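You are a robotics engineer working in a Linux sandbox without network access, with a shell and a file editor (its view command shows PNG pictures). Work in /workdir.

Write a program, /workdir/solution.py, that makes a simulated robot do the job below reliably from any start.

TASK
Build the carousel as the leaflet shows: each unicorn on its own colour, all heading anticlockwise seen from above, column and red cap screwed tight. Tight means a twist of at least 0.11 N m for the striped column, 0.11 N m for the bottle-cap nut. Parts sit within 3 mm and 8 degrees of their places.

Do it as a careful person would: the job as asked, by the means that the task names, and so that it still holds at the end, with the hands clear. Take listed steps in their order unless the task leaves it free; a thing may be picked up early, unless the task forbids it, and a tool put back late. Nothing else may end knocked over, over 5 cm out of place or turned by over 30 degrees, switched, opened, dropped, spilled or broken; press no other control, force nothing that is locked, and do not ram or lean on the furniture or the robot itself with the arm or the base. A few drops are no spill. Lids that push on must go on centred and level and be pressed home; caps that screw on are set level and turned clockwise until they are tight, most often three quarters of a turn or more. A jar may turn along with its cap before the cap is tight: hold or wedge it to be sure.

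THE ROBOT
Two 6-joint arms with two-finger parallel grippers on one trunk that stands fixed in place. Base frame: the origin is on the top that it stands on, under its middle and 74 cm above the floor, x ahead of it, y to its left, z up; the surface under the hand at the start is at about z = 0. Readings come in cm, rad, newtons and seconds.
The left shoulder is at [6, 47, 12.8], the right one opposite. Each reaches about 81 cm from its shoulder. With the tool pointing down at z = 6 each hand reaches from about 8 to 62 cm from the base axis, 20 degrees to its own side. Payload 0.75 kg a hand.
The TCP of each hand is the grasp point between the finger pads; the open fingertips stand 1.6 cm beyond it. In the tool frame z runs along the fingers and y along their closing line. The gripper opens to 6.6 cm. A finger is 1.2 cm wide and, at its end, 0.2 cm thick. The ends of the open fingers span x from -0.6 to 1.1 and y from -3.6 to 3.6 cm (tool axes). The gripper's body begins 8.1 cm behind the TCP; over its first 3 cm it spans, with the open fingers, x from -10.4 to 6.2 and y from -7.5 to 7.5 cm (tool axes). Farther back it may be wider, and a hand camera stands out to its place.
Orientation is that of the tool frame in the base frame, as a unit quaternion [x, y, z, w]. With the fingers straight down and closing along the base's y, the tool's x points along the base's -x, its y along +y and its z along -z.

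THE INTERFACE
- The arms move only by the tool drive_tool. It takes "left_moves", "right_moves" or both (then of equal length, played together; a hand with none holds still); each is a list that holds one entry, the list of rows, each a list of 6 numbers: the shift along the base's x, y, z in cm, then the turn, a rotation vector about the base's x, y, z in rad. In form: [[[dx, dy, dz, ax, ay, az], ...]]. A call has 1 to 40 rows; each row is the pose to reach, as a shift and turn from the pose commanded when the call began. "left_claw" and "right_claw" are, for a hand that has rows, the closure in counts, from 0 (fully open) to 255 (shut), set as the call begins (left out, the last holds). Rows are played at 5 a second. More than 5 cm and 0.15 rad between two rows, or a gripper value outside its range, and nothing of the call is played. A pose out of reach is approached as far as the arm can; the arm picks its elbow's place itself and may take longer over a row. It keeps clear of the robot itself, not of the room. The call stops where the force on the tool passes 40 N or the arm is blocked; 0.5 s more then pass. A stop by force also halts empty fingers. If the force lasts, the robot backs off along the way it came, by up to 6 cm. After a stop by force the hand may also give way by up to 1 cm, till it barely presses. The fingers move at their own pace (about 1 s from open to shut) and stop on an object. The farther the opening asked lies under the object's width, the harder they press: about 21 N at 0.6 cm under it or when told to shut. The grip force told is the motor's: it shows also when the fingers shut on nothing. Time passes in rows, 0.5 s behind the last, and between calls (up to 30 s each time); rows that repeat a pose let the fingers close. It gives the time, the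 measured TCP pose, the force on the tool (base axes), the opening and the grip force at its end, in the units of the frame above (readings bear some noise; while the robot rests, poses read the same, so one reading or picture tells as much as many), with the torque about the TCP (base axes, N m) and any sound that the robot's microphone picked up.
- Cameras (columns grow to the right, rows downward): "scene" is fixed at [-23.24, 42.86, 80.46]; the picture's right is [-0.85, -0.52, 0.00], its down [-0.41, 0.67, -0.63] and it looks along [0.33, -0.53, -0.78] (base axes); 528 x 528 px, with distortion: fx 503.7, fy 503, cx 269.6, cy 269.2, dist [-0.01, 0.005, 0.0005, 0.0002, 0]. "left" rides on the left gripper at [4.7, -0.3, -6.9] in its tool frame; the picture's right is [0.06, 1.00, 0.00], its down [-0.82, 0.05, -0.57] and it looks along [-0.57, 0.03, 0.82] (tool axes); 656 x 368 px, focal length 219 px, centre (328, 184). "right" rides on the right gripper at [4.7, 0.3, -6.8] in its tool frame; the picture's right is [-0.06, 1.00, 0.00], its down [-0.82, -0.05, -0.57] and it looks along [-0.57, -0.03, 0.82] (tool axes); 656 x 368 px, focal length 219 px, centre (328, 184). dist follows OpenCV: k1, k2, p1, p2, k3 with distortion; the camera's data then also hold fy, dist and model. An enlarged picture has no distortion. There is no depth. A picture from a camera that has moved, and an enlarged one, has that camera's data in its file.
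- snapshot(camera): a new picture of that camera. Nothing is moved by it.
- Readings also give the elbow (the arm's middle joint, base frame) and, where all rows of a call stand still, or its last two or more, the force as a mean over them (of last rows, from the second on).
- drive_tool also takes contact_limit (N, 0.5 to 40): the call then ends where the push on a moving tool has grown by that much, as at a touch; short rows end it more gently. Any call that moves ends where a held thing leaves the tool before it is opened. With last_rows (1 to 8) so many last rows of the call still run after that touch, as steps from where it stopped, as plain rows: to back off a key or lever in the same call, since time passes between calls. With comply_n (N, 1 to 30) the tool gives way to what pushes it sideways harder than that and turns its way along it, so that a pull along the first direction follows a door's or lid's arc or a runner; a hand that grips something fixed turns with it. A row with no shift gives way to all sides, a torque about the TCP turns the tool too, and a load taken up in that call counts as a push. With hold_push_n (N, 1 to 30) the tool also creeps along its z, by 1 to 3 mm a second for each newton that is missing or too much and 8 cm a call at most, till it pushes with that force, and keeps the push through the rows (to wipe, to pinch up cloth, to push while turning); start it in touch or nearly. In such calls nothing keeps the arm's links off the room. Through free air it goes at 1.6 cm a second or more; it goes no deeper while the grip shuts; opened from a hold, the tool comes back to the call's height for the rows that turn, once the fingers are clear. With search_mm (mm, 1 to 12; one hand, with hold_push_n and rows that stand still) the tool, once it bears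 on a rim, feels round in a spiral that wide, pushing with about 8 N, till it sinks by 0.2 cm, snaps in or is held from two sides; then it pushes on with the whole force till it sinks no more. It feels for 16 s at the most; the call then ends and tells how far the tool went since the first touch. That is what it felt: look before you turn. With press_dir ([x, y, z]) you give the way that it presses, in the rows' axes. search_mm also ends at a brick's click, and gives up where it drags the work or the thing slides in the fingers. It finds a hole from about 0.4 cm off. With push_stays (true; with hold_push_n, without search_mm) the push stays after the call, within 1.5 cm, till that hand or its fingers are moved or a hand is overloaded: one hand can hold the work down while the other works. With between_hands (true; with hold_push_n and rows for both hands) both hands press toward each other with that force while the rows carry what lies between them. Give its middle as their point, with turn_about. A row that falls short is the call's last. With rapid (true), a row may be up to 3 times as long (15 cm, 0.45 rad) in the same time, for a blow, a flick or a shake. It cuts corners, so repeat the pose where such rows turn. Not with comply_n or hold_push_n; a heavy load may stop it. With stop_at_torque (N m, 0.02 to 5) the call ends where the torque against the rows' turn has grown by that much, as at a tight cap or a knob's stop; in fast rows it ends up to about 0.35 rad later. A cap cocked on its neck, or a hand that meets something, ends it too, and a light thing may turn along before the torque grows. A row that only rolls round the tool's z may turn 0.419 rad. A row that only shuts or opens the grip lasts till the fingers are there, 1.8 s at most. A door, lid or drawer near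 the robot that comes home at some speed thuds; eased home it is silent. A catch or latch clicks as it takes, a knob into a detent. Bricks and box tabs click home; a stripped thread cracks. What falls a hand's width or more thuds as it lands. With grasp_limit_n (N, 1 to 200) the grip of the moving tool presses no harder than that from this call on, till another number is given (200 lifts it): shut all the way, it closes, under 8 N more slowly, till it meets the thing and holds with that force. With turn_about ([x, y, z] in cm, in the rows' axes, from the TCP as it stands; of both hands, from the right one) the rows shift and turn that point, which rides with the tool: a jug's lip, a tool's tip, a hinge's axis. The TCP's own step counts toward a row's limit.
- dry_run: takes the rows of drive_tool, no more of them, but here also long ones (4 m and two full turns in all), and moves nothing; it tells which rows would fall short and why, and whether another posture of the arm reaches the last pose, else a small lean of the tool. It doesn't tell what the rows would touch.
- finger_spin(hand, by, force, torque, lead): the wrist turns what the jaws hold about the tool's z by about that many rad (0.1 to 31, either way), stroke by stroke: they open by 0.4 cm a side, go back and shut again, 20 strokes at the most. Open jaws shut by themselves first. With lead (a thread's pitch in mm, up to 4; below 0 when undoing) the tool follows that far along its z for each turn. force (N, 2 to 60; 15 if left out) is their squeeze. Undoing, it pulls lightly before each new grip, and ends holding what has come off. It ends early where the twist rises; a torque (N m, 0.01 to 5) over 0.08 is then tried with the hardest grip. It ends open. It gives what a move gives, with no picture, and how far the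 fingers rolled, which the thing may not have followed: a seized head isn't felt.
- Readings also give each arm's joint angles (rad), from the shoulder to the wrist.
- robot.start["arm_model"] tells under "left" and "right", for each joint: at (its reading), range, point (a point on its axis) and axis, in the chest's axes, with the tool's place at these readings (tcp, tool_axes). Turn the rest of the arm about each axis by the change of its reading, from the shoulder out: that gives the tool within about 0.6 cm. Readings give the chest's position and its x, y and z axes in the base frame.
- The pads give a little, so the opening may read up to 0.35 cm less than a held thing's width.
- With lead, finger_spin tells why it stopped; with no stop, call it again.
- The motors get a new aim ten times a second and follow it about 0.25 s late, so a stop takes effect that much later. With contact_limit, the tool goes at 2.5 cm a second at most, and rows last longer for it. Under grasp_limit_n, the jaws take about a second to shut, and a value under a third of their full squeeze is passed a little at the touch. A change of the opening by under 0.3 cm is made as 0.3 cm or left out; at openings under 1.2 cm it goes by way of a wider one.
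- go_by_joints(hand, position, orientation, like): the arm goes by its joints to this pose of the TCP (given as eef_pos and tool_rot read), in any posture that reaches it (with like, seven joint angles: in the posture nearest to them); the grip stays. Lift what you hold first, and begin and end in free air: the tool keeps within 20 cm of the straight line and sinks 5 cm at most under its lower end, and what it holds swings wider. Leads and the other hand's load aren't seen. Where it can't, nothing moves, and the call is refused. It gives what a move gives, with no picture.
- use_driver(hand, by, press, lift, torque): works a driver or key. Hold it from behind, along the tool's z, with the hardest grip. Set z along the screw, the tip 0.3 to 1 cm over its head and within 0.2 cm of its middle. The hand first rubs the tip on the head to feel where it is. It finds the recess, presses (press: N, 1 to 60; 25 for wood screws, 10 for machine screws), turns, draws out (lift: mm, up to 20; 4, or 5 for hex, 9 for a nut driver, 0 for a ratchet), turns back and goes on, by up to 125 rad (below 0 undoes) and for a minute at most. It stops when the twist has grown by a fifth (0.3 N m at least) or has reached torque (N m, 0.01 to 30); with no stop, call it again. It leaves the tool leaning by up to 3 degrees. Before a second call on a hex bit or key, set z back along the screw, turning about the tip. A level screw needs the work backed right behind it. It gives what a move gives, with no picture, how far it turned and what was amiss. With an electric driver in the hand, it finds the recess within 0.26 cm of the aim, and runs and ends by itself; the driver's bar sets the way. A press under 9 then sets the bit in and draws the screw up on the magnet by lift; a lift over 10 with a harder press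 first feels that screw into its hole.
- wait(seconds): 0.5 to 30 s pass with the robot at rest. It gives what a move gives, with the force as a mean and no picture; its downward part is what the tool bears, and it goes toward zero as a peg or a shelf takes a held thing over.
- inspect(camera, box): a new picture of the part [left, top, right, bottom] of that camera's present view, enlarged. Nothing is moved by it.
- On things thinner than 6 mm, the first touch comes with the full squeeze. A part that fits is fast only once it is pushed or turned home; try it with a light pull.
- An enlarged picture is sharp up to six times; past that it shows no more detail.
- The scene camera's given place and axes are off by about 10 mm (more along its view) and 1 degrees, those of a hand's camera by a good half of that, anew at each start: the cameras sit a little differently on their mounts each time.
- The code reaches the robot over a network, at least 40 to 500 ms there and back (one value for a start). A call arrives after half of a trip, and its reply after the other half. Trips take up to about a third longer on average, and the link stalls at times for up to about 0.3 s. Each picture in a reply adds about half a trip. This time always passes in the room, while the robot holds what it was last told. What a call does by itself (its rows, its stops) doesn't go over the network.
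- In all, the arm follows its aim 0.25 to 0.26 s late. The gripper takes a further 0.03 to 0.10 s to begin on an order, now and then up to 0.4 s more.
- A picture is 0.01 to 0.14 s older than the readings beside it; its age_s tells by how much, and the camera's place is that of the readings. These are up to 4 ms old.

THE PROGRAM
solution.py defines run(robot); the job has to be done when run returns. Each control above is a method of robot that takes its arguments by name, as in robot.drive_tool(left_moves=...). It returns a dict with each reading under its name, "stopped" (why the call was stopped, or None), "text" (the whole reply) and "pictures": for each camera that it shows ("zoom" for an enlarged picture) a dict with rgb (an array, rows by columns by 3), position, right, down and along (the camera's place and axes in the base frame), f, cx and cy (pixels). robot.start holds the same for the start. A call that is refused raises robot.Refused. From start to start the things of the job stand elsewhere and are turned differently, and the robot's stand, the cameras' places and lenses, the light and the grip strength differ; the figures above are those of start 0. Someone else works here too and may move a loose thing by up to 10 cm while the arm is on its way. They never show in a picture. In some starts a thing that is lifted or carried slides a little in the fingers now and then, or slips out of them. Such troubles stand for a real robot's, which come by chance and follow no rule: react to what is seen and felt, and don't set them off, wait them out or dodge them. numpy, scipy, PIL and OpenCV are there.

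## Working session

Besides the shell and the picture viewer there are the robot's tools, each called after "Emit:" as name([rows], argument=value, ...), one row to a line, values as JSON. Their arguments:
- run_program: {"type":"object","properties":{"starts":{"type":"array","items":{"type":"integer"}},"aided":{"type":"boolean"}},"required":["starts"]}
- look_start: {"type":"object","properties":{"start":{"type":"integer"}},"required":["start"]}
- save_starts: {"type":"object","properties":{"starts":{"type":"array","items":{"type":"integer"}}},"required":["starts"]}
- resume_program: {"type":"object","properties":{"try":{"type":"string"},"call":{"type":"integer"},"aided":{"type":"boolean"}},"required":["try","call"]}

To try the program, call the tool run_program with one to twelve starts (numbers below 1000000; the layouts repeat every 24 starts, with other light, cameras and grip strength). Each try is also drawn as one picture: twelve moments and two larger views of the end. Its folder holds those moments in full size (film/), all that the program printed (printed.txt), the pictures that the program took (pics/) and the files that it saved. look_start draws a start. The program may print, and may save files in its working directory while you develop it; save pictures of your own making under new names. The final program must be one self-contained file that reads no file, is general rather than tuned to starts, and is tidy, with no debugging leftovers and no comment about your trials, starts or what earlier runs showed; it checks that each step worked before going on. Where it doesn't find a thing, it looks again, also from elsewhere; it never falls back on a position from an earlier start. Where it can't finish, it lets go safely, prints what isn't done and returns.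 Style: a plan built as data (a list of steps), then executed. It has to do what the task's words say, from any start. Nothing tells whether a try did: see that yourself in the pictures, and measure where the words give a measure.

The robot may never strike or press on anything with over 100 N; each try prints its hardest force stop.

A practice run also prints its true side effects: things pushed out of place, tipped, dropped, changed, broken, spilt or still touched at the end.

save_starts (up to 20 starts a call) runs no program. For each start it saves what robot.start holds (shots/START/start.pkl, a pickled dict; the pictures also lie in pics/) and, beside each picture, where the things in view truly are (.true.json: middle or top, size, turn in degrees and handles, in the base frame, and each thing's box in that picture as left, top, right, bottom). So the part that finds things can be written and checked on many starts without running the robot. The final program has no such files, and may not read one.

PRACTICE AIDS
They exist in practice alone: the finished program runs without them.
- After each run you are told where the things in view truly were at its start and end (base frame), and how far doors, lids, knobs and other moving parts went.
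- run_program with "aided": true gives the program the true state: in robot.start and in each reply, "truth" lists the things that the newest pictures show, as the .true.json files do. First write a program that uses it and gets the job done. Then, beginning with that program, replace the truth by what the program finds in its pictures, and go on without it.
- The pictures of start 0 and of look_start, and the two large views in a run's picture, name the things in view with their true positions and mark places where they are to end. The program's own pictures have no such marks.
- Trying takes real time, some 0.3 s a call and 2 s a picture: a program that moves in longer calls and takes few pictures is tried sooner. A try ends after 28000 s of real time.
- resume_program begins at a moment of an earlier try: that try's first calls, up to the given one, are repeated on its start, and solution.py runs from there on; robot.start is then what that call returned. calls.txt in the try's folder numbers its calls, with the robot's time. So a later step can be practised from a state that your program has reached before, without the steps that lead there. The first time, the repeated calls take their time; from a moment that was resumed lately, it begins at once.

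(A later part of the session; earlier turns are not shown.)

Emit:
run_program(starts=[84,85,86,87,88,89,90,91,92,93,94,95])

```text
start 84: the program ran to its end; ended at 1168 s after 477 calls; force stops 0; side effects: none; picture: runs/055_start84/film.png
truly, at the start (base frame, cm): carousel base middle [20.0, -0.4, 3.8], turned -85.0 degrees; wooden spacer middle [2.5, 18.7, 1.3], turned -38.0 degrees; carousel deck middle [6.0, -28.9, 1.6], turned -3.0 degrees; pink carousel unicorn middle [9.7, 25.8, 4.2], turned -86.0 degrees; yellow carousel unicorn middle [3.8, 25.4, 4.2], turned -86.0 degrees; green carousel unicorn middle [15.7, 26.2, 4.2], turned -86.0 degrees; blue carousel unicorn middle [10.3, 16.8, 4.2], turned -86.0 degrees; purple carousel unicorn middle [16.3, 17.2, 4.2], turned -86.0 degrees; striped canopy middle [22.3, -21.5, 3.0], turned 89.0 degrees; striped column middle [24.4, 17.7, 6.8], turned 94.0 degrees; bottle-cap nut middle [19.9, 27.6, 1.3], turned 0.0 degrees; carousel leaflet middle [42.6, -3.1, 13.3], turned -90.0 degrees; rider board middle [14.6, 21.6, 1.1], turned -86.0 degrees; canopy board middle [13.5, -21.4, 0.3], turned -91.0 degrees
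truly, at the end (base frame, cm): carousel base middle [19.9, -0.4, 3.8], turned -84.0 degrees; carousel deck middle [20.0, -0.3, 5.4], turned 20.0 degrees; pink carousel unicorn middle [21.9, -5.6, 8.3], turned 20.0 degrees; yellow carousel unicorn middle [25.3, -0.2, 8.3], turned 92.0 degrees; blue carousel unicorn middle [15.3, 2.8, 8.3], turned -124.0 degrees; purple carousel unicorn middle [15.7, -3.6, 8.3], turned -52.0 degrees; striped canopy middle [19.9, -0.4, 15.6], turned 148.0 degrees; striped column middle [19.9, -0.4, 12.7], turned 94.0 degrees; bottle-cap nut middle [19.9, -0.4, 18.7], turned -156.0 degrees; rider board middle [14.5, 21.9, 1.1], turned -87.0 degrees; canopy board middle [13.5, -21.4, 0.3], turned -91.0 degrees; carousel leaflet middle [42.6, -3.1, 13.3], turned -90.0 degrees
1168 c477 s15 The carousel is built.
1168 c477 s15 wall 1560 peak MB 168

start 85: the program ran to its end; ended at 1007 s after 431 calls; force stops 0; side effects: none; picture: runs/055_start85/film.png
truly, at the start (base frame, cm): carousel base middle [17.5, -1.0, 3.8], turned -107.0 degrees; wooden spacer middle [-1.3, 27.8, 1.1], turned 147.0 degrees; carousel deck middle [0.9, -29.6, 1.6], turned -78.0 degrees; pink carousel unicorn middle [8.7, 24.5, 4.2], turned -92.0 degrees; yellow carousel unicorn middle [2.8, 24.7, 4.2], turned -92.0 degrees; green carousel unicorn middle [14.7, 24.3, 4.2], turned -92.0 degrees; blue carousel unicorn middle [8.4, 15.5, 4.2], turned -92.0 degrees; purple carousel unicorn middle [14.4, 15.3, 4.2], turned -92.0 degrees; striped canopy middle [23.2, -27.5, 3.0], turned -171.0 degrees; striped column middle [22.5, 15.0, 6.8], turned 88.0 degrees; bottle-cap nut middle [20.8, 26.8, 1.3], turned -113.0 degrees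; carousel leaflet middle [43.4, 4.0, 13.3], turned -91.0 degrees; canopy board middle [12.5, -23.4, 0.3], turned -85.0 degrees; rider board middle [13.2, 19.8, 1.1], turned -92.0 degrees
truly, at the end (base frame, cm): carousel base middle [17.5, -1.1, 3.8], turned -107.0 degrees; carousel deck middle [17.3, -1.0, 5.4], turned -178.0 degrees; pink carousel unicorn middle [17.2, 4.4, 8.3], turned -178.0 degrees; yellow carousel unicorn middle [11.8, 0.6, 8.3], turned -106.0 degrees; green carousel unicorn middle [14.3, -5.7, 8.3], turned -34.0 degrees; blue carousel unicorn middle [8.4, 16.4, 4.2], turned -92.0 degrees; purple carousel unicorn middle [22.6, 0.9, 8.3], turned 110.0 degrees; striped canopy middle [23.2, -27.5, 3.0], turned -171.0 degrees; striped column middle [17.5, -1.1, 12.7], turned 95.0 degrees; bottle-cap nut middle [20.8, 27.7, 1.3], turned -113.0 degrees; canopy board middle [12.5, -23.4, 0.3], turned -85.0 degrees; rider board middle [13.1, 20.7, 1.1], turned -92.0 degrees; carousel leaflet middle [43.4, 4.0, 13.3], turned -91.0 degrees
754 c326 s10 Trouble: the blue unicorn is not where it was.
822 c355 s10 Trouble: the blue unicorn is not in the hand as it should be.
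867 c374 s10 Trouble: the blue unicorn is not in the hand as it should be.
912 c393 s10 Trouble: the blue unicorn is not in the hand as it should be.
956 c412 s10 Trouble: the blue unicorn is not in the hand as it should be.
1007 c431 s11 Not done: fifth unicorn on its colour; canopy on the column; cap on the stud; cap screwed tight; hands clear
1007 c431 s11 wall 1396 peak MB 169

start 86: the program ran to its end; ended at 1053 s after 460 calls; force stops 0; side effects: none; picture: runs/055_start86/film.png
truly, at the start (base frame, cm): carousel base middle [19.8, -4.8, 3.8], turned 116.0 degrees; wooden spacer middle [21.6, 9.9, 1.0], turned 61.0 degrees; carousel deck middle [2.0, -29.0, 1.6], turned 25.0 degrees; pink carousel unicorn middle [7.9, 24.0, 4.2], turned -90.0 degrees; yellow carousel unicorn middle [1.9, 24.0, 4.2], turned -90.0 degrees; green carousel unicorn middle [13.9, 24.0, 4.2], turned -90.0 degrees; blue carousel unicorn middle [7.9, 15.0, 4.2], turned -90.0 degrees; purple carousel unicorn middle [13.9, 15.0, 4.2], turned -90.0 degrees; striped canopy middle [26.4, -33.3, 2.8], turned 174.0 degrees; striped column middle [22.0, 15.0, 6.8], turned 90.0 degrees; bottle-cap nut middle [13.8, 33.3, 0.7], turned -87.0 degrees; carousel leaflet middle [42.8, 0.8, 13.3], turned -89.0 degrees; rider board middle [12.5, 19.5, 1.1], turned -90.0 degrees; canopy board middle [13.5, -25.5, 0.3], turned -90.0 degrees
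truly, at the end (base frame, cm): carousel base middle [19.7, -4.6, 3.8], turned 113.0 degrees; carousel deck middle [19.8, -4.6, 5.4], turned -69.0 degrees; pink carousel unicorn middle [14.6, -6.8, 8.3], turned -69.0 degrees; yellow carousel unicorn middle [20.0, -10.4, 8.3], turned 3.0 degrees; green carousel unicorn middle [24.9, -5.9, 8.3], turned 75.0 degrees; blue carousel unicorn middle [22.7, 0.0, 8.3], turned 147.0 degrees; purple carousel unicorn middle [16.4, -0.4, 8.3], turned -141.0 degrees; striped canopy middle [19.7, -4.5, 15.6], turned 176.0 degrees; striped column middle [19.7, -4.6, 12.7], turned 113.0 degrees; bottle-cap nut middle [19.7, -4.6, 18.7], turned 142.0 degrees; canopy board middle [13.5, -25.5, 0.3], turned -90.0 degrees; rider board middle [12.6, 19.8, 1.1], turned -90.0 degrees; carousel leaflet middle [42.8, 0.8, 13.3], turned -89.0 degrees
1052 c460 s15 The carousel is built.
1052 c460 s15 wall 1448 peak MB 169

start 87: the program ran to its end; ended at 1058 s after 468 calls; force stops 0; side effects: none; picture: runs/055_start87/film.png
truly, at the start (base frame, cm): carousel base middle [16.0, 4.0, 3.8], turned 81.0 degrees; wooden spacer middle [0.6, 18.6, 1.3], turned -73.0 degrees; carousel deck middle [4.3, -27.8, 1.6], turned 158.0 degrees; pink carousel unicorn middle [5.7, 30.4, 4.2], turned -90.0 degrees; yellow carousel unicorn middle [-0.3, 30.5, 4.2], turned -90.0 degrees; green carousel unicorn middle [11.7, 30.4, 4.2], turned -90.0 degrees; blue carousel unicorn middle [5.6, 21.4, 4.2], turned -90.0 degrees; purple carousel unicorn middle [11.6, 21.4, 4.2], turned -90.0 degrees; striped canopy middle [22.5, -18.6, 3.0], turned -84.0 degrees; striped column middle [19.7, 21.3, 6.8], turned 90.0 degrees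; bottle-cap nut middle [21.0, 39.0, 0.7], turned 10.0 degrees; coin chute middle [33.0, -64.5, 4.6], turned 180.0 degrees; carousel leaflet middle [45.6, 12.3, 13.3], turned -101.0 degrees; rider board middle [10.3, 25.9, 1.1], turned -90.0 degrees; canopy board middle [14.1, -22.9, 0.3], turned -90.0 degrees; sorter base middle [31.5, -86.0, 5.1], turned -90.0 degrees
truly, at the end (base frame, cm): carousel base middle [16.0, 4.3, 3.8], turned 83.0 degrees; carousel deck middle [16.0, 4.3, 5.4], turned 110.0 degrees; pink carousel unicorn middle [21.5, 6.4, 8.3], turned 110.0 degrees; green carousel unicorn middle [10.6, 5.9, 8.3], turned -106.0 degrees; blue carousel unicorn middle [13.0, -0.1, 8.3], turned -34.0 degrees; purple carousel unicorn middle [19.4, -0.2, 8.3], turned 38.0 degrees; striped canopy middle [16.0, 4.3, 15.6], turned -81.0 degrees; striped column middle [16.0, 4.3, 12.7], turned 91.0 degrees; bottle-cap nut middle [16.0, 4.3, 18.7], turned 179.0 degrees; canopy board middle [14.1, -22.9, 0.3], turned -90.0 degrees; rider board middle [10.1, 26.2, 1.1], turned -91.0 degrees; carousel leaflet middle [45.6, 12.3, 13.3], turned -101.0 degrees
1058 c468 s15 The carousel is built.
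1058 c468 s15 wall 1464 peak MB 169

start 88: the program ran to its end; ended at 1069 s after 492 calls; force stops 0; side effects: none; picture: runs/055_start88/film.png
truly, at the start (base frame, cm): carousel base middle [16.2, -2.3, 3.8], turned 173.0 degrees; wooden spacer middle [-1.7, 16.7, 1.3], turned 173.0 degrees; carousel deck middle [3.0, -26.3, 1.6], turned 96.0 degrees; pink carousel unicorn middle [7.7, 25.4, 4.2], turned -96.0 degrees; yellow carousel unicorn middle [1.8, 26.0, 4.2], turned -96.0 degrees; green carousel unicorn middle [13.7, 24.8, 4.2], turned -96.0 degrees; blue carousel unicorn middle [6.8, 16.5, 4.2], turned -96.0 degrees; purple carousel unicorn middle [12.8, 15.9, 4.2], turned -96.0 degrees; striped canopy middle [21.7, -26.1, 3.0], turned -165.0 degrees; striped column middle [20.9, 15.1, 6.8], turned 84.0 degrees; bottle-cap nut middle [18.5, 26.6, 1.3], turned 70.0 degrees; carousel leaflet middle [44.7, -14.7, 13.3], turned -89.0 degrees; rider board middle [11.9, 20.5, 1.1], turned -96.0 degrees; canopy board middle [12.8, -23.1, 0.3], turned -89.0 degrees
truly, at the end (base frame, cm): carousel base middle [16.0, -1.9, 3.8], turned 173.0 degrees; carousel deck middle [16.1, -1.9, 5.4], turned 17.0 degrees; pink carousel unicorn middle [17.7, -7.5, 8.3], turned 17.0 degrees; yellow carousel unicorn middle [21.6, -2.0, 8.3], turned 89.0 degrees; green carousel unicorn middle [17.7, 3.5, 8.3], turned 161.0 degrees; blue carousel unicorn middle [11.4, 1.7, 8.3], turned -127.0 degrees; purple carousel unicorn middle [11.6, -4.9, 8.3], turned -55.0 degrees; striped canopy middle [16.1, -2.0, 15.6], turned -92.0 degrees; striped column middle [16.0, -1.9, 12.7], turned 84.0 degrees; bottle-cap nut middle [16.0, -1.9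, 18.7], turned -112.0 degrees; canopy board middle [12.8, -23.1, 0.3], turned -89.0 degrees; rider board middle [12.0, 20.6, 1.1], turned -96.0 degrees; carousel leaflet middle [44.7, -14.7, 13.3], turned -89.0 degrees
1069 c492 s15 The carousel is built.
1069 c492 s15 wall 1457 peak MB 169

start 89: the program ran to its end; ended at 1178 s after 483 calls; force stops 0; side effects: none; picture: runs/055_start89/film.png
truly, at the start (base frame, cm): carousel base middle [19.4, -2.9, 3.8], turned -129.0 degrees; wooden spacer middle [17.7, 17.5, 1.3], turned 52.0 degrees; carousel deck middle [6.3, -29.3, 1.6], turned -142.0 degrees; pink carousel unicorn middle [8.1, 23.7, 4.2], turned -89.0 degrees; yellow carousel unicorn middle [2.1, 23.6, 4.2], turned -89.0 degrees; green carousel unicorn middle [14.1, 23.7, 4.2], turned -89.0 degrees; blue carousel unicorn middle [8.2, 14.7, 4.2], turned -89.0 degrees; purple carousel unicorn middle [14.2, 14.7, 4.2], turned -89.0 degrees; striped canopy middle [25.0, -33.8, 2.9], turned -89.0 degrees; striped column middle [22.3, 14.8, 6.8], turned 91.0 degrees; bottle-cap nut middle [18.2, 31.1, 0.7], turned 3.0 degrees; carousel leaflet middle [46.3, -4.6, 13.3], turned -92.0 degrees; canopy board middle [14.4, -24.9, 0.3], turned -92.0 degrees; rider board middle [12.7, 19.2, 1.1], turned -89.0 degrees
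truly, at the end (base frame, cm): carousel base middle [19.3, -2.7, 3.8], turned -128.0 degrees; carousel deck middle [19.4, -2.8, 5.4], turned -43.0 degrees; pink carousel unicorn middle [15.4, -6.8, 8.3], turned -43.0 degrees; yellow carousel unicorn middle [21.9, -7.5, 8.3], turned 29.0 degrees; green carousel unicorn middle [25.1, -1.7, 8.3], turned 101.0 degrees; blue carousel unicorn middle [19.8, 2.8, 8.3], turned 173.0 degrees; purple carousel unicorn middle [14.3, -0.4, 8.3], turned -115.0 degrees; striped canopy middle [19.3, -2.8, 15.6], turned -17.0 degrees; striped column middle [19.3, -2.7, 12.7], turned 75.0 degrees; bottle-cap nut middle [19.3, -2.7, 18.7], turned -112.0 degrees; canopy board middle [14.4, -24.9, 0.3], turned -92.0 degrees; rider board middle [12.6, 20.0, 1.1], turned -90.0 degrees; carousel leaflet middle [46.3, -4.6, 13.3], turned -92.0 degrees
807 c322 s10 Trouble: the blue unicorn is not where it was.
1178 c483 s15 The carousel is built.
1178 c483 s15 wall 1610 peak MB 169

start 90: the program ran to its end; ended at 1150 s after 501 calls; force stops 0; side effects: none; picture: runs/055_start90/film.png
truly, at the start (base frame, cm): carousel base middle [17.9, -0.5, 3.8], turned 178.0 degrees; wooden spacer middle [3.2, 12.2, 1.3], turned -171.0 degrees; carousel deck middle [3.0, -19.5, 1.6], turned -167.0 degrees; pink carousel unicorn middle [6.9, 23.3, 4.2], turned -91.0 degrees; yellow carousel unicorn middle [0.9, 23.5, 4.2], turned -91.0 degrees; green carousel unicorn middle [12.9, 23.2, 4.2], turned -91.0 degrees; blue carousel unicorn middle [6.7, 14.3, 4.2], turned -91.0 degrees; purple carousel unicorn middle [12.7, 14.2, 4.2], turned -91.0 degrees; striped canopy middle [21.1, -25.0, 3.0], turned 91.0 degrees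; striped column middle [20.7, 14.0, 6.8], turned 89.0 degrees; bottle-cap nut middle [14.2, 32.5, 0.7], turned 153.0 degrees; carousel leaflet middle [46.8, 2.5, 13.3], turned -75.0 degrees; canopy board middle [12.3, -25.2, 0.3], turned -89.0 degrees; rider board middle [11.3, 18.7, 1.1], turned -91.0 degrees
truly, at the end (base frame, cm): carousel base middle [17.8, -0.3, 3.8], turned 179.0 degrees; carousel deck middle [17.8, -0.4, 5.4], turned -61.0 degrees; pink carousel unicorn middle [13.1, -2.9, 8.3], turned -61.0 degrees; yellow carousel unicorn middle [18.8, -5.6, 8.3], turned 11.0 degrees; green carousel unicorn middle [23.3, -1.1, 8.3], turned 83.0 degrees; striped canopy middle [17.8, -0.3, 15.6], turned 68.0 degrees; striped column middle [17.8, -0.3, 12.7], turned 89.0 degrees; bottle-cap nut middle [17.8, -0.3, 18.7], turned 13.0 degrees; canopy board middle [12.3, -25.2, 0.3], turned -89.0 degrees; rider board middle [11.2, 19.0, 1.1], turned -91.0 degrees; carousel leaflet middle [46.8, 2.5, 13.3], turned -75.0 degrees
771 c333 s9 Trouble: the carousel is not where it was.
1150 c501 s15 The carousel is built.
1150 c501 s15 wall 1610 peak MB 169

start 91: the program ran to its end; ended at 1192 s after 519 calls; force stops 0; side effects: none; picture: runs/055_start91/film.png
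truly, at the start (base frame, cm): carousel base middle [16.6, -2.6, 3.8], turned -7.0 degrees; wooden spacer middle [2.5, 18.1, 1.3], turned -129.0 degrees; carousel deck middle [1.5, -28.6, 1.6], turned -144.0 degrees; pink carousel unicorn middle [9.8, 24.4, 4.2], turned -91.0 degrees; yellow carousel unicorn middle [3.8, 24.4, 4.2], turned -91.0 degrees; green carousel unicorn middle [15.8, 24.3, 4.2], turned -91.0 degrees; blue carousel unicorn middle [9.7, 15.4, 4.2], turned -91.0 degrees; purple carousel unicorn middle [15.7, 15.3, 4.2], turned -91.0 degrees; striped canopy middle [23.9, -33.4, 2.9], turned -92.0 degrees; striped column middle [23.8, 15.2, 6.8], turned 89.0 degrees; bottle-cap nut middle [14.3, 32.0, 0.7], turned 81.0 degrees; carousel leaflet middle [45.7, 3.5, 13.3], turned -86.0 degrees; rider board middle [14.3, 19.8, 1.1], turned -91.0 degrees; canopy board middle [13.2, -26.7, 0.3], turned -90.0 degrees
truly, at the end (base frame, cm): carousel base middle [16.5, -1.3, 3.8], turned -1.0 degrees; carousel deck middle [16.5, -1.3, 5.4], turned -29.0 degrees; pink carousel unicorn middle [13.8, -5.9, 8.3], turned -29.0 degrees; yellow carousel unicorn middle [20.3, -5.3, 8.3], turned 43.0 degrees; green carousel unicorn middle [21.6, 1.5, 8.3], turned 115.0 degrees; purple carousel unicorn middle [11.0, -0.2, 8.3], turned -100.0 degrees; striped canopy middle [16.5, -1.2, 15.6], turned -23.0 degrees; striped column middle [16.5, -1.3, 12.7], turned 94.0 degrees; bottle-cap nut middle [16.5, -1.3, 18.7], turned -98.0 degrees; canopy board middle [13.2, -26.7, 0.3], turned -90.0 degrees; rider board middle [14.3, 20.2, 1.1], turned -91.0 degrees; carousel leaflet middle [45.7, 3.5, 13.3], turned -86.0 degrees
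790 c345 s9 Trouble: the carousel is not where it was.
1192 c519 s15 The carousel is built.
1192 c519 s15 wall 1691 peak MB 168

start 92: the program ran to its end; ended at 1086 s after 490 calls; force stops 0; side effects: none; picture: runs/055_start92/film.png
truly, at the start (base frame, cm): carousel base middle [18.0, -1.6, 3.8], turned 169.0 degrees; wooden spacer middle [23.5, 16.0, 1.3], turned -106.0 degrees; carousel deck middle [0.5, -24.1, 1.6], turned -176.0 degrees; pink carousel unicorn middle [6.9, 27.1, 4.2], turned -101.0 degrees; yellow carousel unicorn middle [1.0, 28.2, 4.2], turned -101.0 degrees; green carousel unicorn middle [12.8, 26.0, 4.2], turned -101.0 degrees; blue carousel unicorn middle [5.3, 18.3, 4.2], turned -101.0 degrees; purple carousel unicorn middle [11.2, 17.2, 4.2], turned -101.0 degrees; striped canopy middle [19.0, -30.5, 3.0], turned 112.0 degrees; striped column middle [19.1, 15.7, 6.8], turned 79.0 degrees; bottle-cap nut middle [19.0, 27.4, 1.3], turned 63.0 degrees; carousel leaflet middle [46.0, -3.3, 13.3], turned -100.0 degrees; rider board middle [10.6, 21.9, 1.1], turned -101.0 degrees; canopy board middle [12.1, -24.2, 0.3], turned -84.0 degrees
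truly, at the end (base frame, cm): carousel base middle [17.8, -1.6, 3.8], turned 170.0 degrees; carousel deck middle [17.9, -1.5, 5.4], turned 91.0 degrees; pink carousel unicorn middle [23.4, -1.6, 8.3], turned 91.0 degrees; yellow carousel unicorn middle [19.4, 3.5, 8.3], turned 163.0 degrees; green carousel unicorn middle [13.3, 1.6, 8.3], turned -125.0 degrees; purple carousel unicorn middle [19.6, -6.7, 8.3], turned 19.0 degrees; striped canopy middle [17.8, -1.7, 15.6], turned 129.0 degrees; striped column middle [17.8, -1.6, 12.7], turned 64.0 degrees; bottle-cap nut middle [17.8, -1.6, 18.7], turned 138.0 degrees; canopy board middle [12.1, -24.2, 0.3], turned -84.0 degrees; rider board middle [10.6, 22.1, 1.1], turned -101.0 degrees; carousel leaflet middle [46.0, -3.3, 13.3], turned -100.0 degrees
739 c322 s10 Trouble: the blue unicorn is not where it was.
1086 c490 s15 The carousel is built.
1086 c490 s15 wall 1552 peak MB 169

start 93: the program ran to its end; ended at 1175 s after 508 calls; force stops 0; side effects: none; picture: runs/055_start93/film.png
truly, at the start (base frame, cm): carousel base middle [16.5, -3.1, 3.8], turned -113.0 degrees; wooden spacer middle [2.5, 20.0, 1.3], turned 81.0 degrees; carousel deck middle [2.4, -27.2, 1.6], turned -158.0 degrees; pink carousel unicorn middle [9.8, 27.9, 4.2], turned -99.0 degrees; yellow carousel unicorn middle [3.8, 28.9, 4.2], turned -99.0 degrees; green carousel unicorn middle [15.7, 27.0, 4.2], turned -99.0 degrees; blue carousel unicorn middle [8.4, 19.0, 4.2], turned -99.0 degrees; purple carousel unicorn middle [14.3, 18.1, 4.2], turned -99.0 degrees; striped canopy middle [23.5, -34.3, 2.8], turned -98.0 degrees; striped column middle [22.3, 16.9, 6.8], turned 81.0 degrees; bottle-cap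 nut middle [22.1, 28.0, 1.3], turned 106.0 degrees; carousel leaflet middle [43.3, -10.8, 13.3], turned -90.0 degrees; rider board middle [13.6, 22.8, 1.1], turned -99.0 degrees; canopy board middle [12.1, -25.6, 0.3], turned -96.0 degrees
truly, at the end (base frame, cm): carousel base middle [15.9, -1.9, 3.8], turned -116.0 degrees; carousel deck middle [16.0, -2.0, 5.4], turned -64.0 degrees; pink carousel unicorn middle [10.7, -4.5, 8.3], turned -64.0 degrees; yellow carousel unicorn middle [16.8, -7.7, 8.3], turned 8.0 degrees; green carousel unicorn middle [21.3, -2.9, 8.3], turned 80.0 degrees; blue carousel unicorn middle [18.7, 3.2, 8.3], turned 152.0 degrees; striped canopy middle [16.0, -1.9, 15.6], turned -77.0 degrees; striped column middle [15.9, -1.9, 12.7], turned 78.0 degrees; bottle-cap nut middle [15.9, -1.9, 18.7], turned -67.0 degrees; rider board middle [13.5, 23.7, 1.1], turned -99.0 degrees; canopy board middle [12.1, -25.6, 0.3], turned -96.0 degrees; carousel leaflet middle [43.3, -10.8, 13.3], turned -90.0 degrees
835 c356 s10 Trouble: the blue unicorn is not where it was.
1175 c508 s15 The carousel is built.
1175 c508 s15 wall 1633 peak MB 169

start 94: the program ran to its end; ended at 1002 s after 479 calls; force stops 0; side effects: none; picture: runs/055_start94/film.png
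truly, at the start (base frame, cm): carousel base middle [19.5, -3.7, 3.8], turned -116.0 degrees; wooden spacer middle [21.5, 23.0, 1.3], turned 87.0 degrees; carousel deck middle [2.9, -26.4, 1.6], turned -67.0 degrees; pink carousel unicorn middle [9.7, 26.3, 4.2], turned -85.0 degrees; yellow carousel unicorn middle [3.7, 25.8, 4.2], turned -85.0 degrees; green carousel unicorn middle [15.7, 26.8, 4.2], turned -85.0 degrees; blue carousel unicorn middle [10.4, 17.4, 4.2], turned -85.0 degrees; purple carousel unicorn middle [16.4, 17.8, 4.2], turned -85.0 degrees; striped canopy middle [20.4, -25.5, 3.0], turned 93.0 degrees; striped column middle [24.4, 18.5, 6.8], turned 95.0 degrees; bottle-cap nut middle [19.1, 27.8, 1.3], turned 91.0 degrees; carousel leaflet middle [44.9, -10.4, 13.3], turned -97.0 degrees; rider board middle [14.6, 22.2, 1.1], turned -85.0 degrees; canopy board middle [11.7, -25.9, 0.3], turned -87.0 degrees
truly, at the end (base frame, cm): carousel base middle [19.5, -3.7, 3.8], turned -116.0 degrees; carousel deck middle [19.5, -3.9, 5.4], turned -93.0 degrees; yellow carousel unicorn middle [17.5, -9.0, 8.3], turned -21.0 degrees; green carousel unicorn middle [24.0, -7.5, 8.3], turned 51.0 degrees; blue carousel unicorn middle [24.2, -0.7, 8.3], turned 123.0 degrees; purple carousel unicorn middle [18.1, 1.4, 8.3], turned -165.0 degrees; striped canopy middle [19.4, -3.7, 15.6], turned 156.0 degrees; striped column middle [19.5, -3.7, 12.7], turned 94.0 degrees; bottle-cap nut middle [19.5, -3.7, 18.7], turned -49.0 degrees; rider board middle [14.6, 22.9, 1.1], turned -86.0 degrees; canopy board middle [11.7, -25.9, 0.3], turned -87.0 degrees; carousel leaflet middle [44.9, -10.4, 13.3], turned -97.0 degrees
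1002 c479 s15 The carousel is built.
1002 c479 s15 wall 1385 peak MB 169

start 95: the program ran to its end; ended at 833 s after 371 calls; force stops 1, the hardest at 43 N; side effects: none; picture: runs/055_start95/film.png
truly, at the start (base frame, cm): carousel base middle [16.5, 0.6, 3.8], turned 100.0 degrees; wooden spacer middle [29.3, -16.3, 1.3], turned -145.0 degrees; carousel deck middle [29.4, 25.8, 1.6], turned 4.0 degrees; pink carousel unicorn middle [20.3, -24.4, 4.2], turned 89.0 degrees; yellow carousel unicorn middle [26.3, -24.5, 4.2], turned 89.0 degrees; green carousel unicorn middle [14.3, -24.3, 4.2], turned 89.0 degrees; blue carousel unicorn middle [20.5, -15.4, 4.2], turned 89.0 degrees; purple carousel unicorn middle [14.5, -15.3, 4.2], turned 89.0 degrees; striped canopy middle [7.0, 27.1, 3.0], turned -87.0 degrees; striped column middle [6.4, -15.1, 6.8], turned -91.0 degrees; bottle-cap nut middle [20.0, -33.6, 0.7], turned 83.0 degrees; rider board middle [15.8, -19.8, 1.1], turned 89.0 degrees; canopy board middle [15.8, 27.6, 0.3], turned 93.0 degrees
truly, at the end (base frame, cm): carousel base middle [16.6, -0.5, 3.8], turned 98.0 degrees; wooden spacer middle [16.7, -0.5, 3.7], turned -112.0 degrees; carousel deck middle [16.7, -0.4, 5.4], turned 70.0 degrees; pink carousel unicorn middle [21.7, -2.3, 8.3], turned 70.0 degrees; yellow carousel unicorn middle [20.0, 4.3, 8.3], turned 143.0 degrees; green carousel unicorn middle [13.2, 4.2, 8.3], turned -146.0 degrees; blue carousel unicorn middle [20.4, -16.0, 4.2], turned 89.0 degrees; purple carousel unicorn middle [16.5, -5.9, 8.3], turned -2.0 degrees; striped canopy middle [7.0, 27.1, 3.0], turned -87.0 degrees; striped column middle [16.6, -0.5, 12.7], turned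 -86.0 degrees; bottle-cap nut middle [20.0, -33.6, 0.7], turned 83.0 degrees; canopy board middle [15.8, 27.6, 0.3], turned 93.0 degrees; rider board middle [15.8, -20.5, 1.1], turned 89.0 degrees; carousel leaflet middle [-16.1, 9.8, 13.3], turned 89.0 degrees
752 c340 s10 Trouble: the left hand met something.
772 c349 s10 Trouble: the purple unicorn is not where it was.
789 c355 s10 Trouble: the purple unicorn is not where it was.
806 c361 s10 Trouble: the purple unicorn is not where it was.
823 c367 s10 Trouble: the purple unicorn is not where it was.
833 c371 s11 Not done: fifth unicorn on its colour; canopy on the column; cap on the stud; cap screwed tight; hands clear
833 c371 s11 wall 1105 peak MB 203
```

```bash
cd /workdir/runs; awk '$1>=740 && $1<=870' 055_start85/log.txt | cut -c1-200
```

```text
746 c322 watch [-0.8, -9.9, 16.3] [0.69, 0.52, -0.51]
746 c323 register True 1x[#80 sh 0.87 sup 223 d [0.22, -0.46, -0.48] [-0.4, -0.6, -0.7]]
746 c323 fit_seated 0.83 [0.01, 0.01, 0.04] [-0.0, -0.4, -0.4]
746 c323 check_seat yellow unicorn 1x[#80 sh 0.83 sup 173 d [0.01, 0.01, 0.04] [-0.0, -0.4, -0.4]] [12.99, 0.11, 4.33] yaw -108.4 tilt [-0.1, 0.6]  base 
746 c323 == fifth unicorn on its colour
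746 c323 choose 1.0 left blue unicorn
754 c326 refit FAILED the blue unicorn is not where it was 7x[#81 sh 0.30 sup 40 d [-0.19, 0.18, -0.11] [-0.5, -1.1, 1.4]]
754 c326 take FAILED the blue unicorn is not where it was 
754 c326 PRINT Trouble: the blue unicorn is not where it was.
754 c326 == recover
762 c331 search deck 1 [0.83, 0.27] [17.98, -1.12, 4.33] yaw 90.2 tilt [0.0, -0.0] 
765 c333 search blue unicorn 1 [0.34, 0.47] [8.81, 15.37, 0.4] yaw -91.9 tilt [-0.5, 0.1] 
769 c335 search blue unicorn 2 [0.61, 0.6] [8.74, 15.87, 0.32] yaw -92.5 tilt [0.2, -0.0] 
769 c335 choose -0.3 right blue unicorn
769 c335 set_aside False
769 c336 bring_slot_round 
769 c336 choose -0.3 right blue unicorn
781 c339 refit blue unicorn 7x[#85 sh 0.68 sup 151 d [0.37, -0.05, 0.53] [0.0, -0.3, 0.3]]
786 c341 settle n1 [0.16, -0.07, -0.04] [-0.0, -0.1, 0.1]
786 c342 refit blue unicorn 1x[#86 sh 0.72 sup 94 d [0.02, -0.07, 0.05] [0.4, -0.0, -0.2]]
788 c343 settle n1 [0.05, 0.02, 0.06] [-0.1, 0.1, -0.3]
789 c344 take right blue unicorn grip [2.3, 0.0, 4.5] [-0.45, 0.0, -0.89] F [-0.1, 3.5, 0.7] M [-0.35, -0.09, 0.03] open 0.18
808 c348 settle n1 [0.08, 0.03, -0.0] [0.2, -0.3, -0.0]
813 c349 watch [13.9, 7.7, 16.5] [0.42, -0.68, -0.6]
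813 c350 register True 1x[#87 sh 0.88 sup 192 d [0.15, 0.1, 0.02] [0.3, 0.3, -0.0]]
813 c351 register True 1x[#88 sh 0.89 sup 186 d [0.2, -0.05, -0.03] [-0.2, -0.6, 0.8]]
813 c351 measure 12x[#87,88 sh 0.48 sup 73 d [-0.02, 0.01, 0.08] [0.1, 1.1, 0.1]] off [-0.09, -0.08, 2.18] [0.6, -1.4, -0.1]
817 c352 settle n1 [-0.1, -0.02, 0.08] [0.0, 0.0, 0.1]
817 c352 line_up 
822 c353 press_to True to -0.29 at 0.11 F [-3.2, -5.9, -2.7] M [0.26, -0.08, -0.04] open 0.18
822 c354 register True 1x[#89 sh 0.85 sup 138 d [0.0, 0.05, -0.0] [0.0, 0.1, 0.1]]
822 c355 register True 1x[#90 sh 0.86 sup 176 d [0.1, -0.01, -0.07] [-0.1, -0.7, 0.8]]
822 c355 measure FAILED the blue unicorn is not in the hand as it should be 12x[#89,90 sh 0.25 sup 33 d [0.02, 0.0, 0.01] [0.1, 0.2, -0.0]]
822 c355 gets_home FAILED the blue unicorn is not in the hand as it should be 
822 c355 insert FAILED the blue unicorn is not in the hand as it should be 
822 c355 PRINT Trouble: the blue unicorn is not in the hand as it should be.
822 c355 == recover
842 c363 search deck 1 [0.84, 0.27] [17.97, -1.05, 4.34] yaw 91.9 tilt [-0.1, -0.0] 
854 c367 settle n1 [0.04, 0.11, 0.08] [0.2, -0.4, -0.1]
858 c368 watch [13.9, 7.8, 16.5] [0.41, -0.68, -0.61]
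858 c369 register True 1x[#92 sh 0.88 sup 186 d [0.14, 0.07, 0.02] [0.3, 0.4, -0.1]]
858 c370 register True 1x[#93 sh 0.89 sup 175 d [0.0, 0.08, -0.32] [0.4, -0.6, 0.5]]
858 c370 measure 12x[#92,93 sh 0.48 sup 76 d [-0.02, 0.0, 0.01] [0.1, -0.1, 0.1]] off [-0.13, 0.02, 2.25] [-0.2, -0.6, 0.1]
862 c371 settle n1 [-0.08, 0.03, -0.01] [-0.1, -0.0, 0.1]
862 c371 line_up 
867 c372 press_to True to -0.29 at 0.02 F [1.9, 3.2, -1.6] M [0.16, -0.03, -0.04] open 0.18
867 c373 register True 1x[#94 sh 0.85 sup 137 d [0.02, 0.01, -0.03] [0.0, 0.0, -0.0]]
867 c374 register True 1x[#95 sh 0.88 sup 180 d [0.13, -0.03, -0.03] [-0.1, -0.7, 0.7]]
867 c374 measure FAILED the blue unicorn is not in the hand as it should be 12x[#94,95 sh 0.29 sup 37 d [0.0, 0.0, 0.01] [0.1, -0.1, -0.0]]
867 c374 gets_home FAILED the blue unicorn is not in the hand as it should be 
867 c374 insert FAILED the blue unicorn is not in the hand as it should be 
867 c374 PRINT Trouble: the blue unicorn is not in the hand as it should be.
867 c374 == recover
```

```bash
cd /workdir/runs; awk '$1>=690 && $1<=795' 055_start95/log.txt | cut -c1-240; for s in 89 92 93 90 91; do grep -B2 -A7 "FAILED" 055_start$s/log.txt | grep -v "take FAILED\|PRINT\|settle" | cut -c1-170; echo; done
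```

```text
694 c312 settle n2 [-0.1, -0.02, 0.03] [0.2, 0.1, -0.2]
694 c313 refit purple unicorn 7x[#82 sh 0.69 sup 142 d [0.05, 0.02, 0.29] [0.2, -0.0, -0.1]]
696 c314 settle n1 [0.07, 0.04, 0.09] [0.1, -0.3, 0.2]
697 c315 take right purple unicorn grip [2.32, 0.0, 4.51] [-0.46, -0.0, -0.89] F [-0.6, 3.8, 0.3] M [0.04, -0.01, 0.01] open 0.19
707 c318 settle n1 [-0.06, 0.03, 0.21] [0.3, 0.2, -0.1]
711 c319 watch [9.7, 8.3, 17.2] [0.35, -0.72, -0.6]
711 c320 register True 1x[#83 sh 0.85 sup 170 d [-0.23, 0.18, -0.26] [-0.1, 0.3, -0.4]]
711 c321 register True 1x[#84 sh 0.80 sup 166 d [0.42, -0.06, 0.15] [0.0, -0.3, 0.9]]
711 c321 measure 12x[#83,84 sh 0.51 sup 117 d [-0.09, 0.02, 0.14] [0.2, 0.3, 0.4]] off [0.33, -0.1, 2.63] [0.3, 0.2, -0.2]
716 c323 settle n2 [0.04, 0.0, -0.02] [0.0, 0.1, 0.2]
716 c324 register True 1x[#85 sh 0.86 sup 183 d [-0.0, 0.0, 0.01] [0.0, 0.0, -0.0]]
716 c325 register True 1x[#86 sh 0.80 sup 170 d [0.41, -0.08, 0.16] [0.0, -0.4, 0.9]]
716 c325 measure 12x[#85,86 sh 0.54 sup 125 d [-0.02, 0.01, 0.0] [0.2, -0.3, 0.4]] off [0.06, -0.0, 1.79] [-0.0, -0.3, 0.3]
720 c326 settle n1 [-0.01, -0.09, -0.05] [-0.2, -0.0, 0.0]
720 c326 line_up 
724 c327 press_to True to -0.29 at 0.17 F [-0.1, 2.8, -0.4] M [0.13, -0.04, 0.06] open 0.19
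724 c328 register True 1x[#87 sh 0.86 sup 179 d [-0.04, 0.01, -0.02] [0.1, -0.1, -0.6]]
724 c329 register True 1x[#88 sh 0.80 sup 172 d [0.38, -0.07, 0.15] [-0.0, -0.3, 0.8]]
724 c329 measure 1x[#87,88 sh 0.64 sup 132 d [0.01, 0.01, 0.01] [0.2, 0.1, 0.4]] off [-0.03, 0.03, 0.18] [0.1, 0.3, 0.5]
724 c329 gets_home True
724 c329 insert [-0.03, 0.03, 0.18] [0.1, 0.3, 0.5] F [-0.1, 2.8, -0.4] M [0.13, -0.04, 0.06] open 0.19
729 c330 turn_deck deck [15.8, -0.67, 4.23] yaw -18.8 tilt [0.4, 0.3] h 0.18 F [-0.3, 1.5, -0.9] M [0.16, -0.08, 0.09] open 0.19
741 c334 watch [21.8, 8.7, 17.0] [-0.19, -0.53, -0.82]
741 c335 register True 1x[#89 sh 0.90 sup 216 d [0.16, -0.19, 0.24] [0.0, -0.3, 0.3]]
741 c335 fit_seated 0.73 [-0.01, 0.0, 0.06] [0.1, 4.2, -0.1]
741 c335 check_seat purple unicorn 1x[#89 sh 0.73 sup 65 d [-0.01, 0.0, 0.06] [0.1, 4.2, -0.1]] [15.88, -6.47, 4.89] yaw -0.6 tilt [0.1, 0.2]  base 
741 c335 == fifth unicorn on its colour
741 c335 choose -9.0 None None
741 c335 set_aside False
746 c337 refit purple unicorn 7x[#90 sh 0.48 sup 102 d [0.03, 0.1, 0.37] [0.2, 3.6, 0.5]]
751 c339 STOPPED left ['bring_slot_round', 'take', 'settle', 'play', 'command'] stopped in row 7 (left hand): the force on the tool passed its limit at 43 N (the readings are from after the stop); the commanded pose is now the measured one 
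752 c340 settle n2 [-0.12, 0.48, 6.95] [-5.5, -0.4, 0.5]
752 c340 take FAILED the left hand met something 
752 c340 bring_slot_round FAILED the left hand met something 
752 c340 PRINT Trouble: the left hand met something.
752 c340 == recover
765 c347 choose -9.0 None None
765 c347 set_aside False
772 c349 refit FAILED the purple unicorn is not where it was 7x[#91 sh 0.33 sup 64 d [-0.26, -0.07, -0.2] [-3.2, -0.7, -3.2]]
772 c349 take FAILED the purple unicorn is not where it was 
772 c349 bring_slot_round FAILED the purple unicorn is not where it was 
772 c349 PRINT Trouble: the purple unicorn is not where it was.
772 c349 == recover
782 c353 choose -9.0 None None
782 c353 set_aside False
789 c355 refit FAILED the purple unicorn is not where it was 7x[#92 sh 0.31 sup 60 d [-0.34, -0.1, -0.24] [-3.1, -0.6, -3.3]]
789 c355 take FAILED the purple unicorn is not where it was 
789 c355 bring_slot_round FAILED the purple unicorn is not where it was 
789 c355 PRINT Trouble: the purple unicorn is not where it was.
789 c355 == recover
799 c319 == fifth unicorn on its colour
799 c319 choose 1.5 left blue unicorn
807 c322 refit FAILED the blue unicorn is not where it was 7x[#81 sh 0.28 sup 37 d [-0.29, 0.25, -0.04] [-0.3, -0.4, 1.5]]
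807 c322 == recover
817 c327 search deck 1 [0.8, 0.36] [19.72, -2.29, 4.38] yaw -132.5 tilt [-0.1, 0.1] 
820 c329 search blue unicorn 1 [0.32, 0.42] [8.38, 15.01, 0.45] yaw -89.2 tilt [-0.1, 0.0] 
825 c331 search blue unicorn 2 [0.58, 0.6] [8.4, 15.53, 0.49] yaw -89.0 tilt [-0.4, 0.1] 
825 c331 choose 0.8 left blue unicorn
830 c333 refit blue unicorn 1x[#85 sh 0.76 sup 98 d [-0.03, 0.15, 0.23] [-0.1, 0.5, 0.2]]

729 c319 == fifth unicorn on its colour
729 c319 choose 0.2 right blue unicorn
739 c322 refit FAILED the blue unicorn is not where it was 7x[#83 sh 0.13 sup 26 d [-0.12, -0.2, -0.13] [0.9, 0.9, -3.7]]
739 c322 == recover
756 c330 search deck 1 [0.81, 0.71] [17.95, -1.43, 4.33] yaw 0.4 tilt [0.0, 0.0] 
759 c332 search blue unicorn 1 [0.27, 0.23] [5.23, 18.27, 0.6] yaw -100.3 tilt [0.3, -0.1] 
764 c334 search blue unicorn 2 [0.47, 0.52] [5.21, 18.06, 0.37] yaw -100.4 tilt [0.4, -0.0] 
771 c336 search blue unicorn 3 [0.54, 0.67] [5.18, 18.09, 0.4] yaw -100.5 tilt [0.5, 0.0] 
771 c337 choose 1.1 left blue unicorn

826 c353 == fifth unicorn on its colour
826 c353 choose 1.7 left blue unicorn
835 c356 refit FAILED the blue unicorn is not where it was 7x[#86 sh 0.34 sup 45 d [-0.29, 0.3, 0.08] [-0.5, -1.2, 0.5]]
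835 c356 == recover
844 c361 search deck 1 [0.79, 0.36] [16.25, -2.05, 4.3] yaw -153.3 tilt [-0.0, -0.1] 
848 c363 search blue unicorn 1 [0.3, 0.57] [8.43, 19.31, 0.46] yaw -99.6 tilt [0.0, 0.1] 
852 c365 search blue unicorn 2 [0.54, 0.7] [8.48, 19.69, 0.36] yaw -99.6 tilt [0.1, 0.0] 
852 c365 choose 2.0 left blue unicorn
858 c367 refit blue unicorn 1x[#90 sh 0.71 sup 96 d [-0.03, 0.23, 0.33] [-0.1, 0.1, 0.1]]

771 c332 register True 9x[#85 sh 0.59 sup 90 d [-0.54, 0.38, 0.01] [0.3, 0.3, -0.1]]
771 c333 register False 9x[#86 sh 0.33 sup 72 d [0.01, 0.15, -0.54] [0.6, 0.0, 2.7]]
771 c333 measure FAILED the carousel is not where it was 
771 c333 gets_home FAILED the carousel is not where it was 
771 c333 insert FAILED the carousel is not where it was 
771 c333 == recover
792 c340 search deck 1 [0.86, 0.36] [18.07, -0.52, 4.34] yaw -149.6 tilt [0.1, -0.0] 
812 c344 watch [18.6, -14.2, 13.3] [0.04, 0.8, -0.6]
812 c345 register True 1x[#88 sh 0.79 sup 125 d [-0.18, 0.0, 0.1] [-0.2, -0.1, -0.8]]
812 c346 register True 1x[#89 sh 0.88 sup 241 d [0.31, 0.07, -0.04] [0.5, -0.3, 0.4]]

790 c344 register True 9x[#89 sh 0.64 sup 95 d [-0.17, -0.53, 0.17] [0.2, -0.0, 0.7]]
790 c345 register False 9x[#90 sh 0.35 sup 86 d [0.2, 0.07, -0.22] [-0.2, -0.2, 2.1]]
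790 c345 measure FAILED the carousel is not where it was 
790 c345 gets_home FAILED the carousel is not where it was 
790 c345 insert FAILED the carousel is not where it was 
790 c345 == recover
811 c352 search deck 1 [0.79, 0.36] [16.41, -1.9, 4.27] yaw -148.3 tilt [-0.0, 0.1] 
830 c356 watch [18.0, -16.5, 14.0] [0.03, 0.8, -0.6]
830 c357 register True 1x[#92 sh 0.76 sup 110 d [-0.13, 0.09, 0.18] [0.1, -0.3, -0.7]]
830 c358 register True 1x[#93 sh 0.87 sup 244 d [0.16, 0.05, -0.05] [0.3, 0.2, 0.7]]
```

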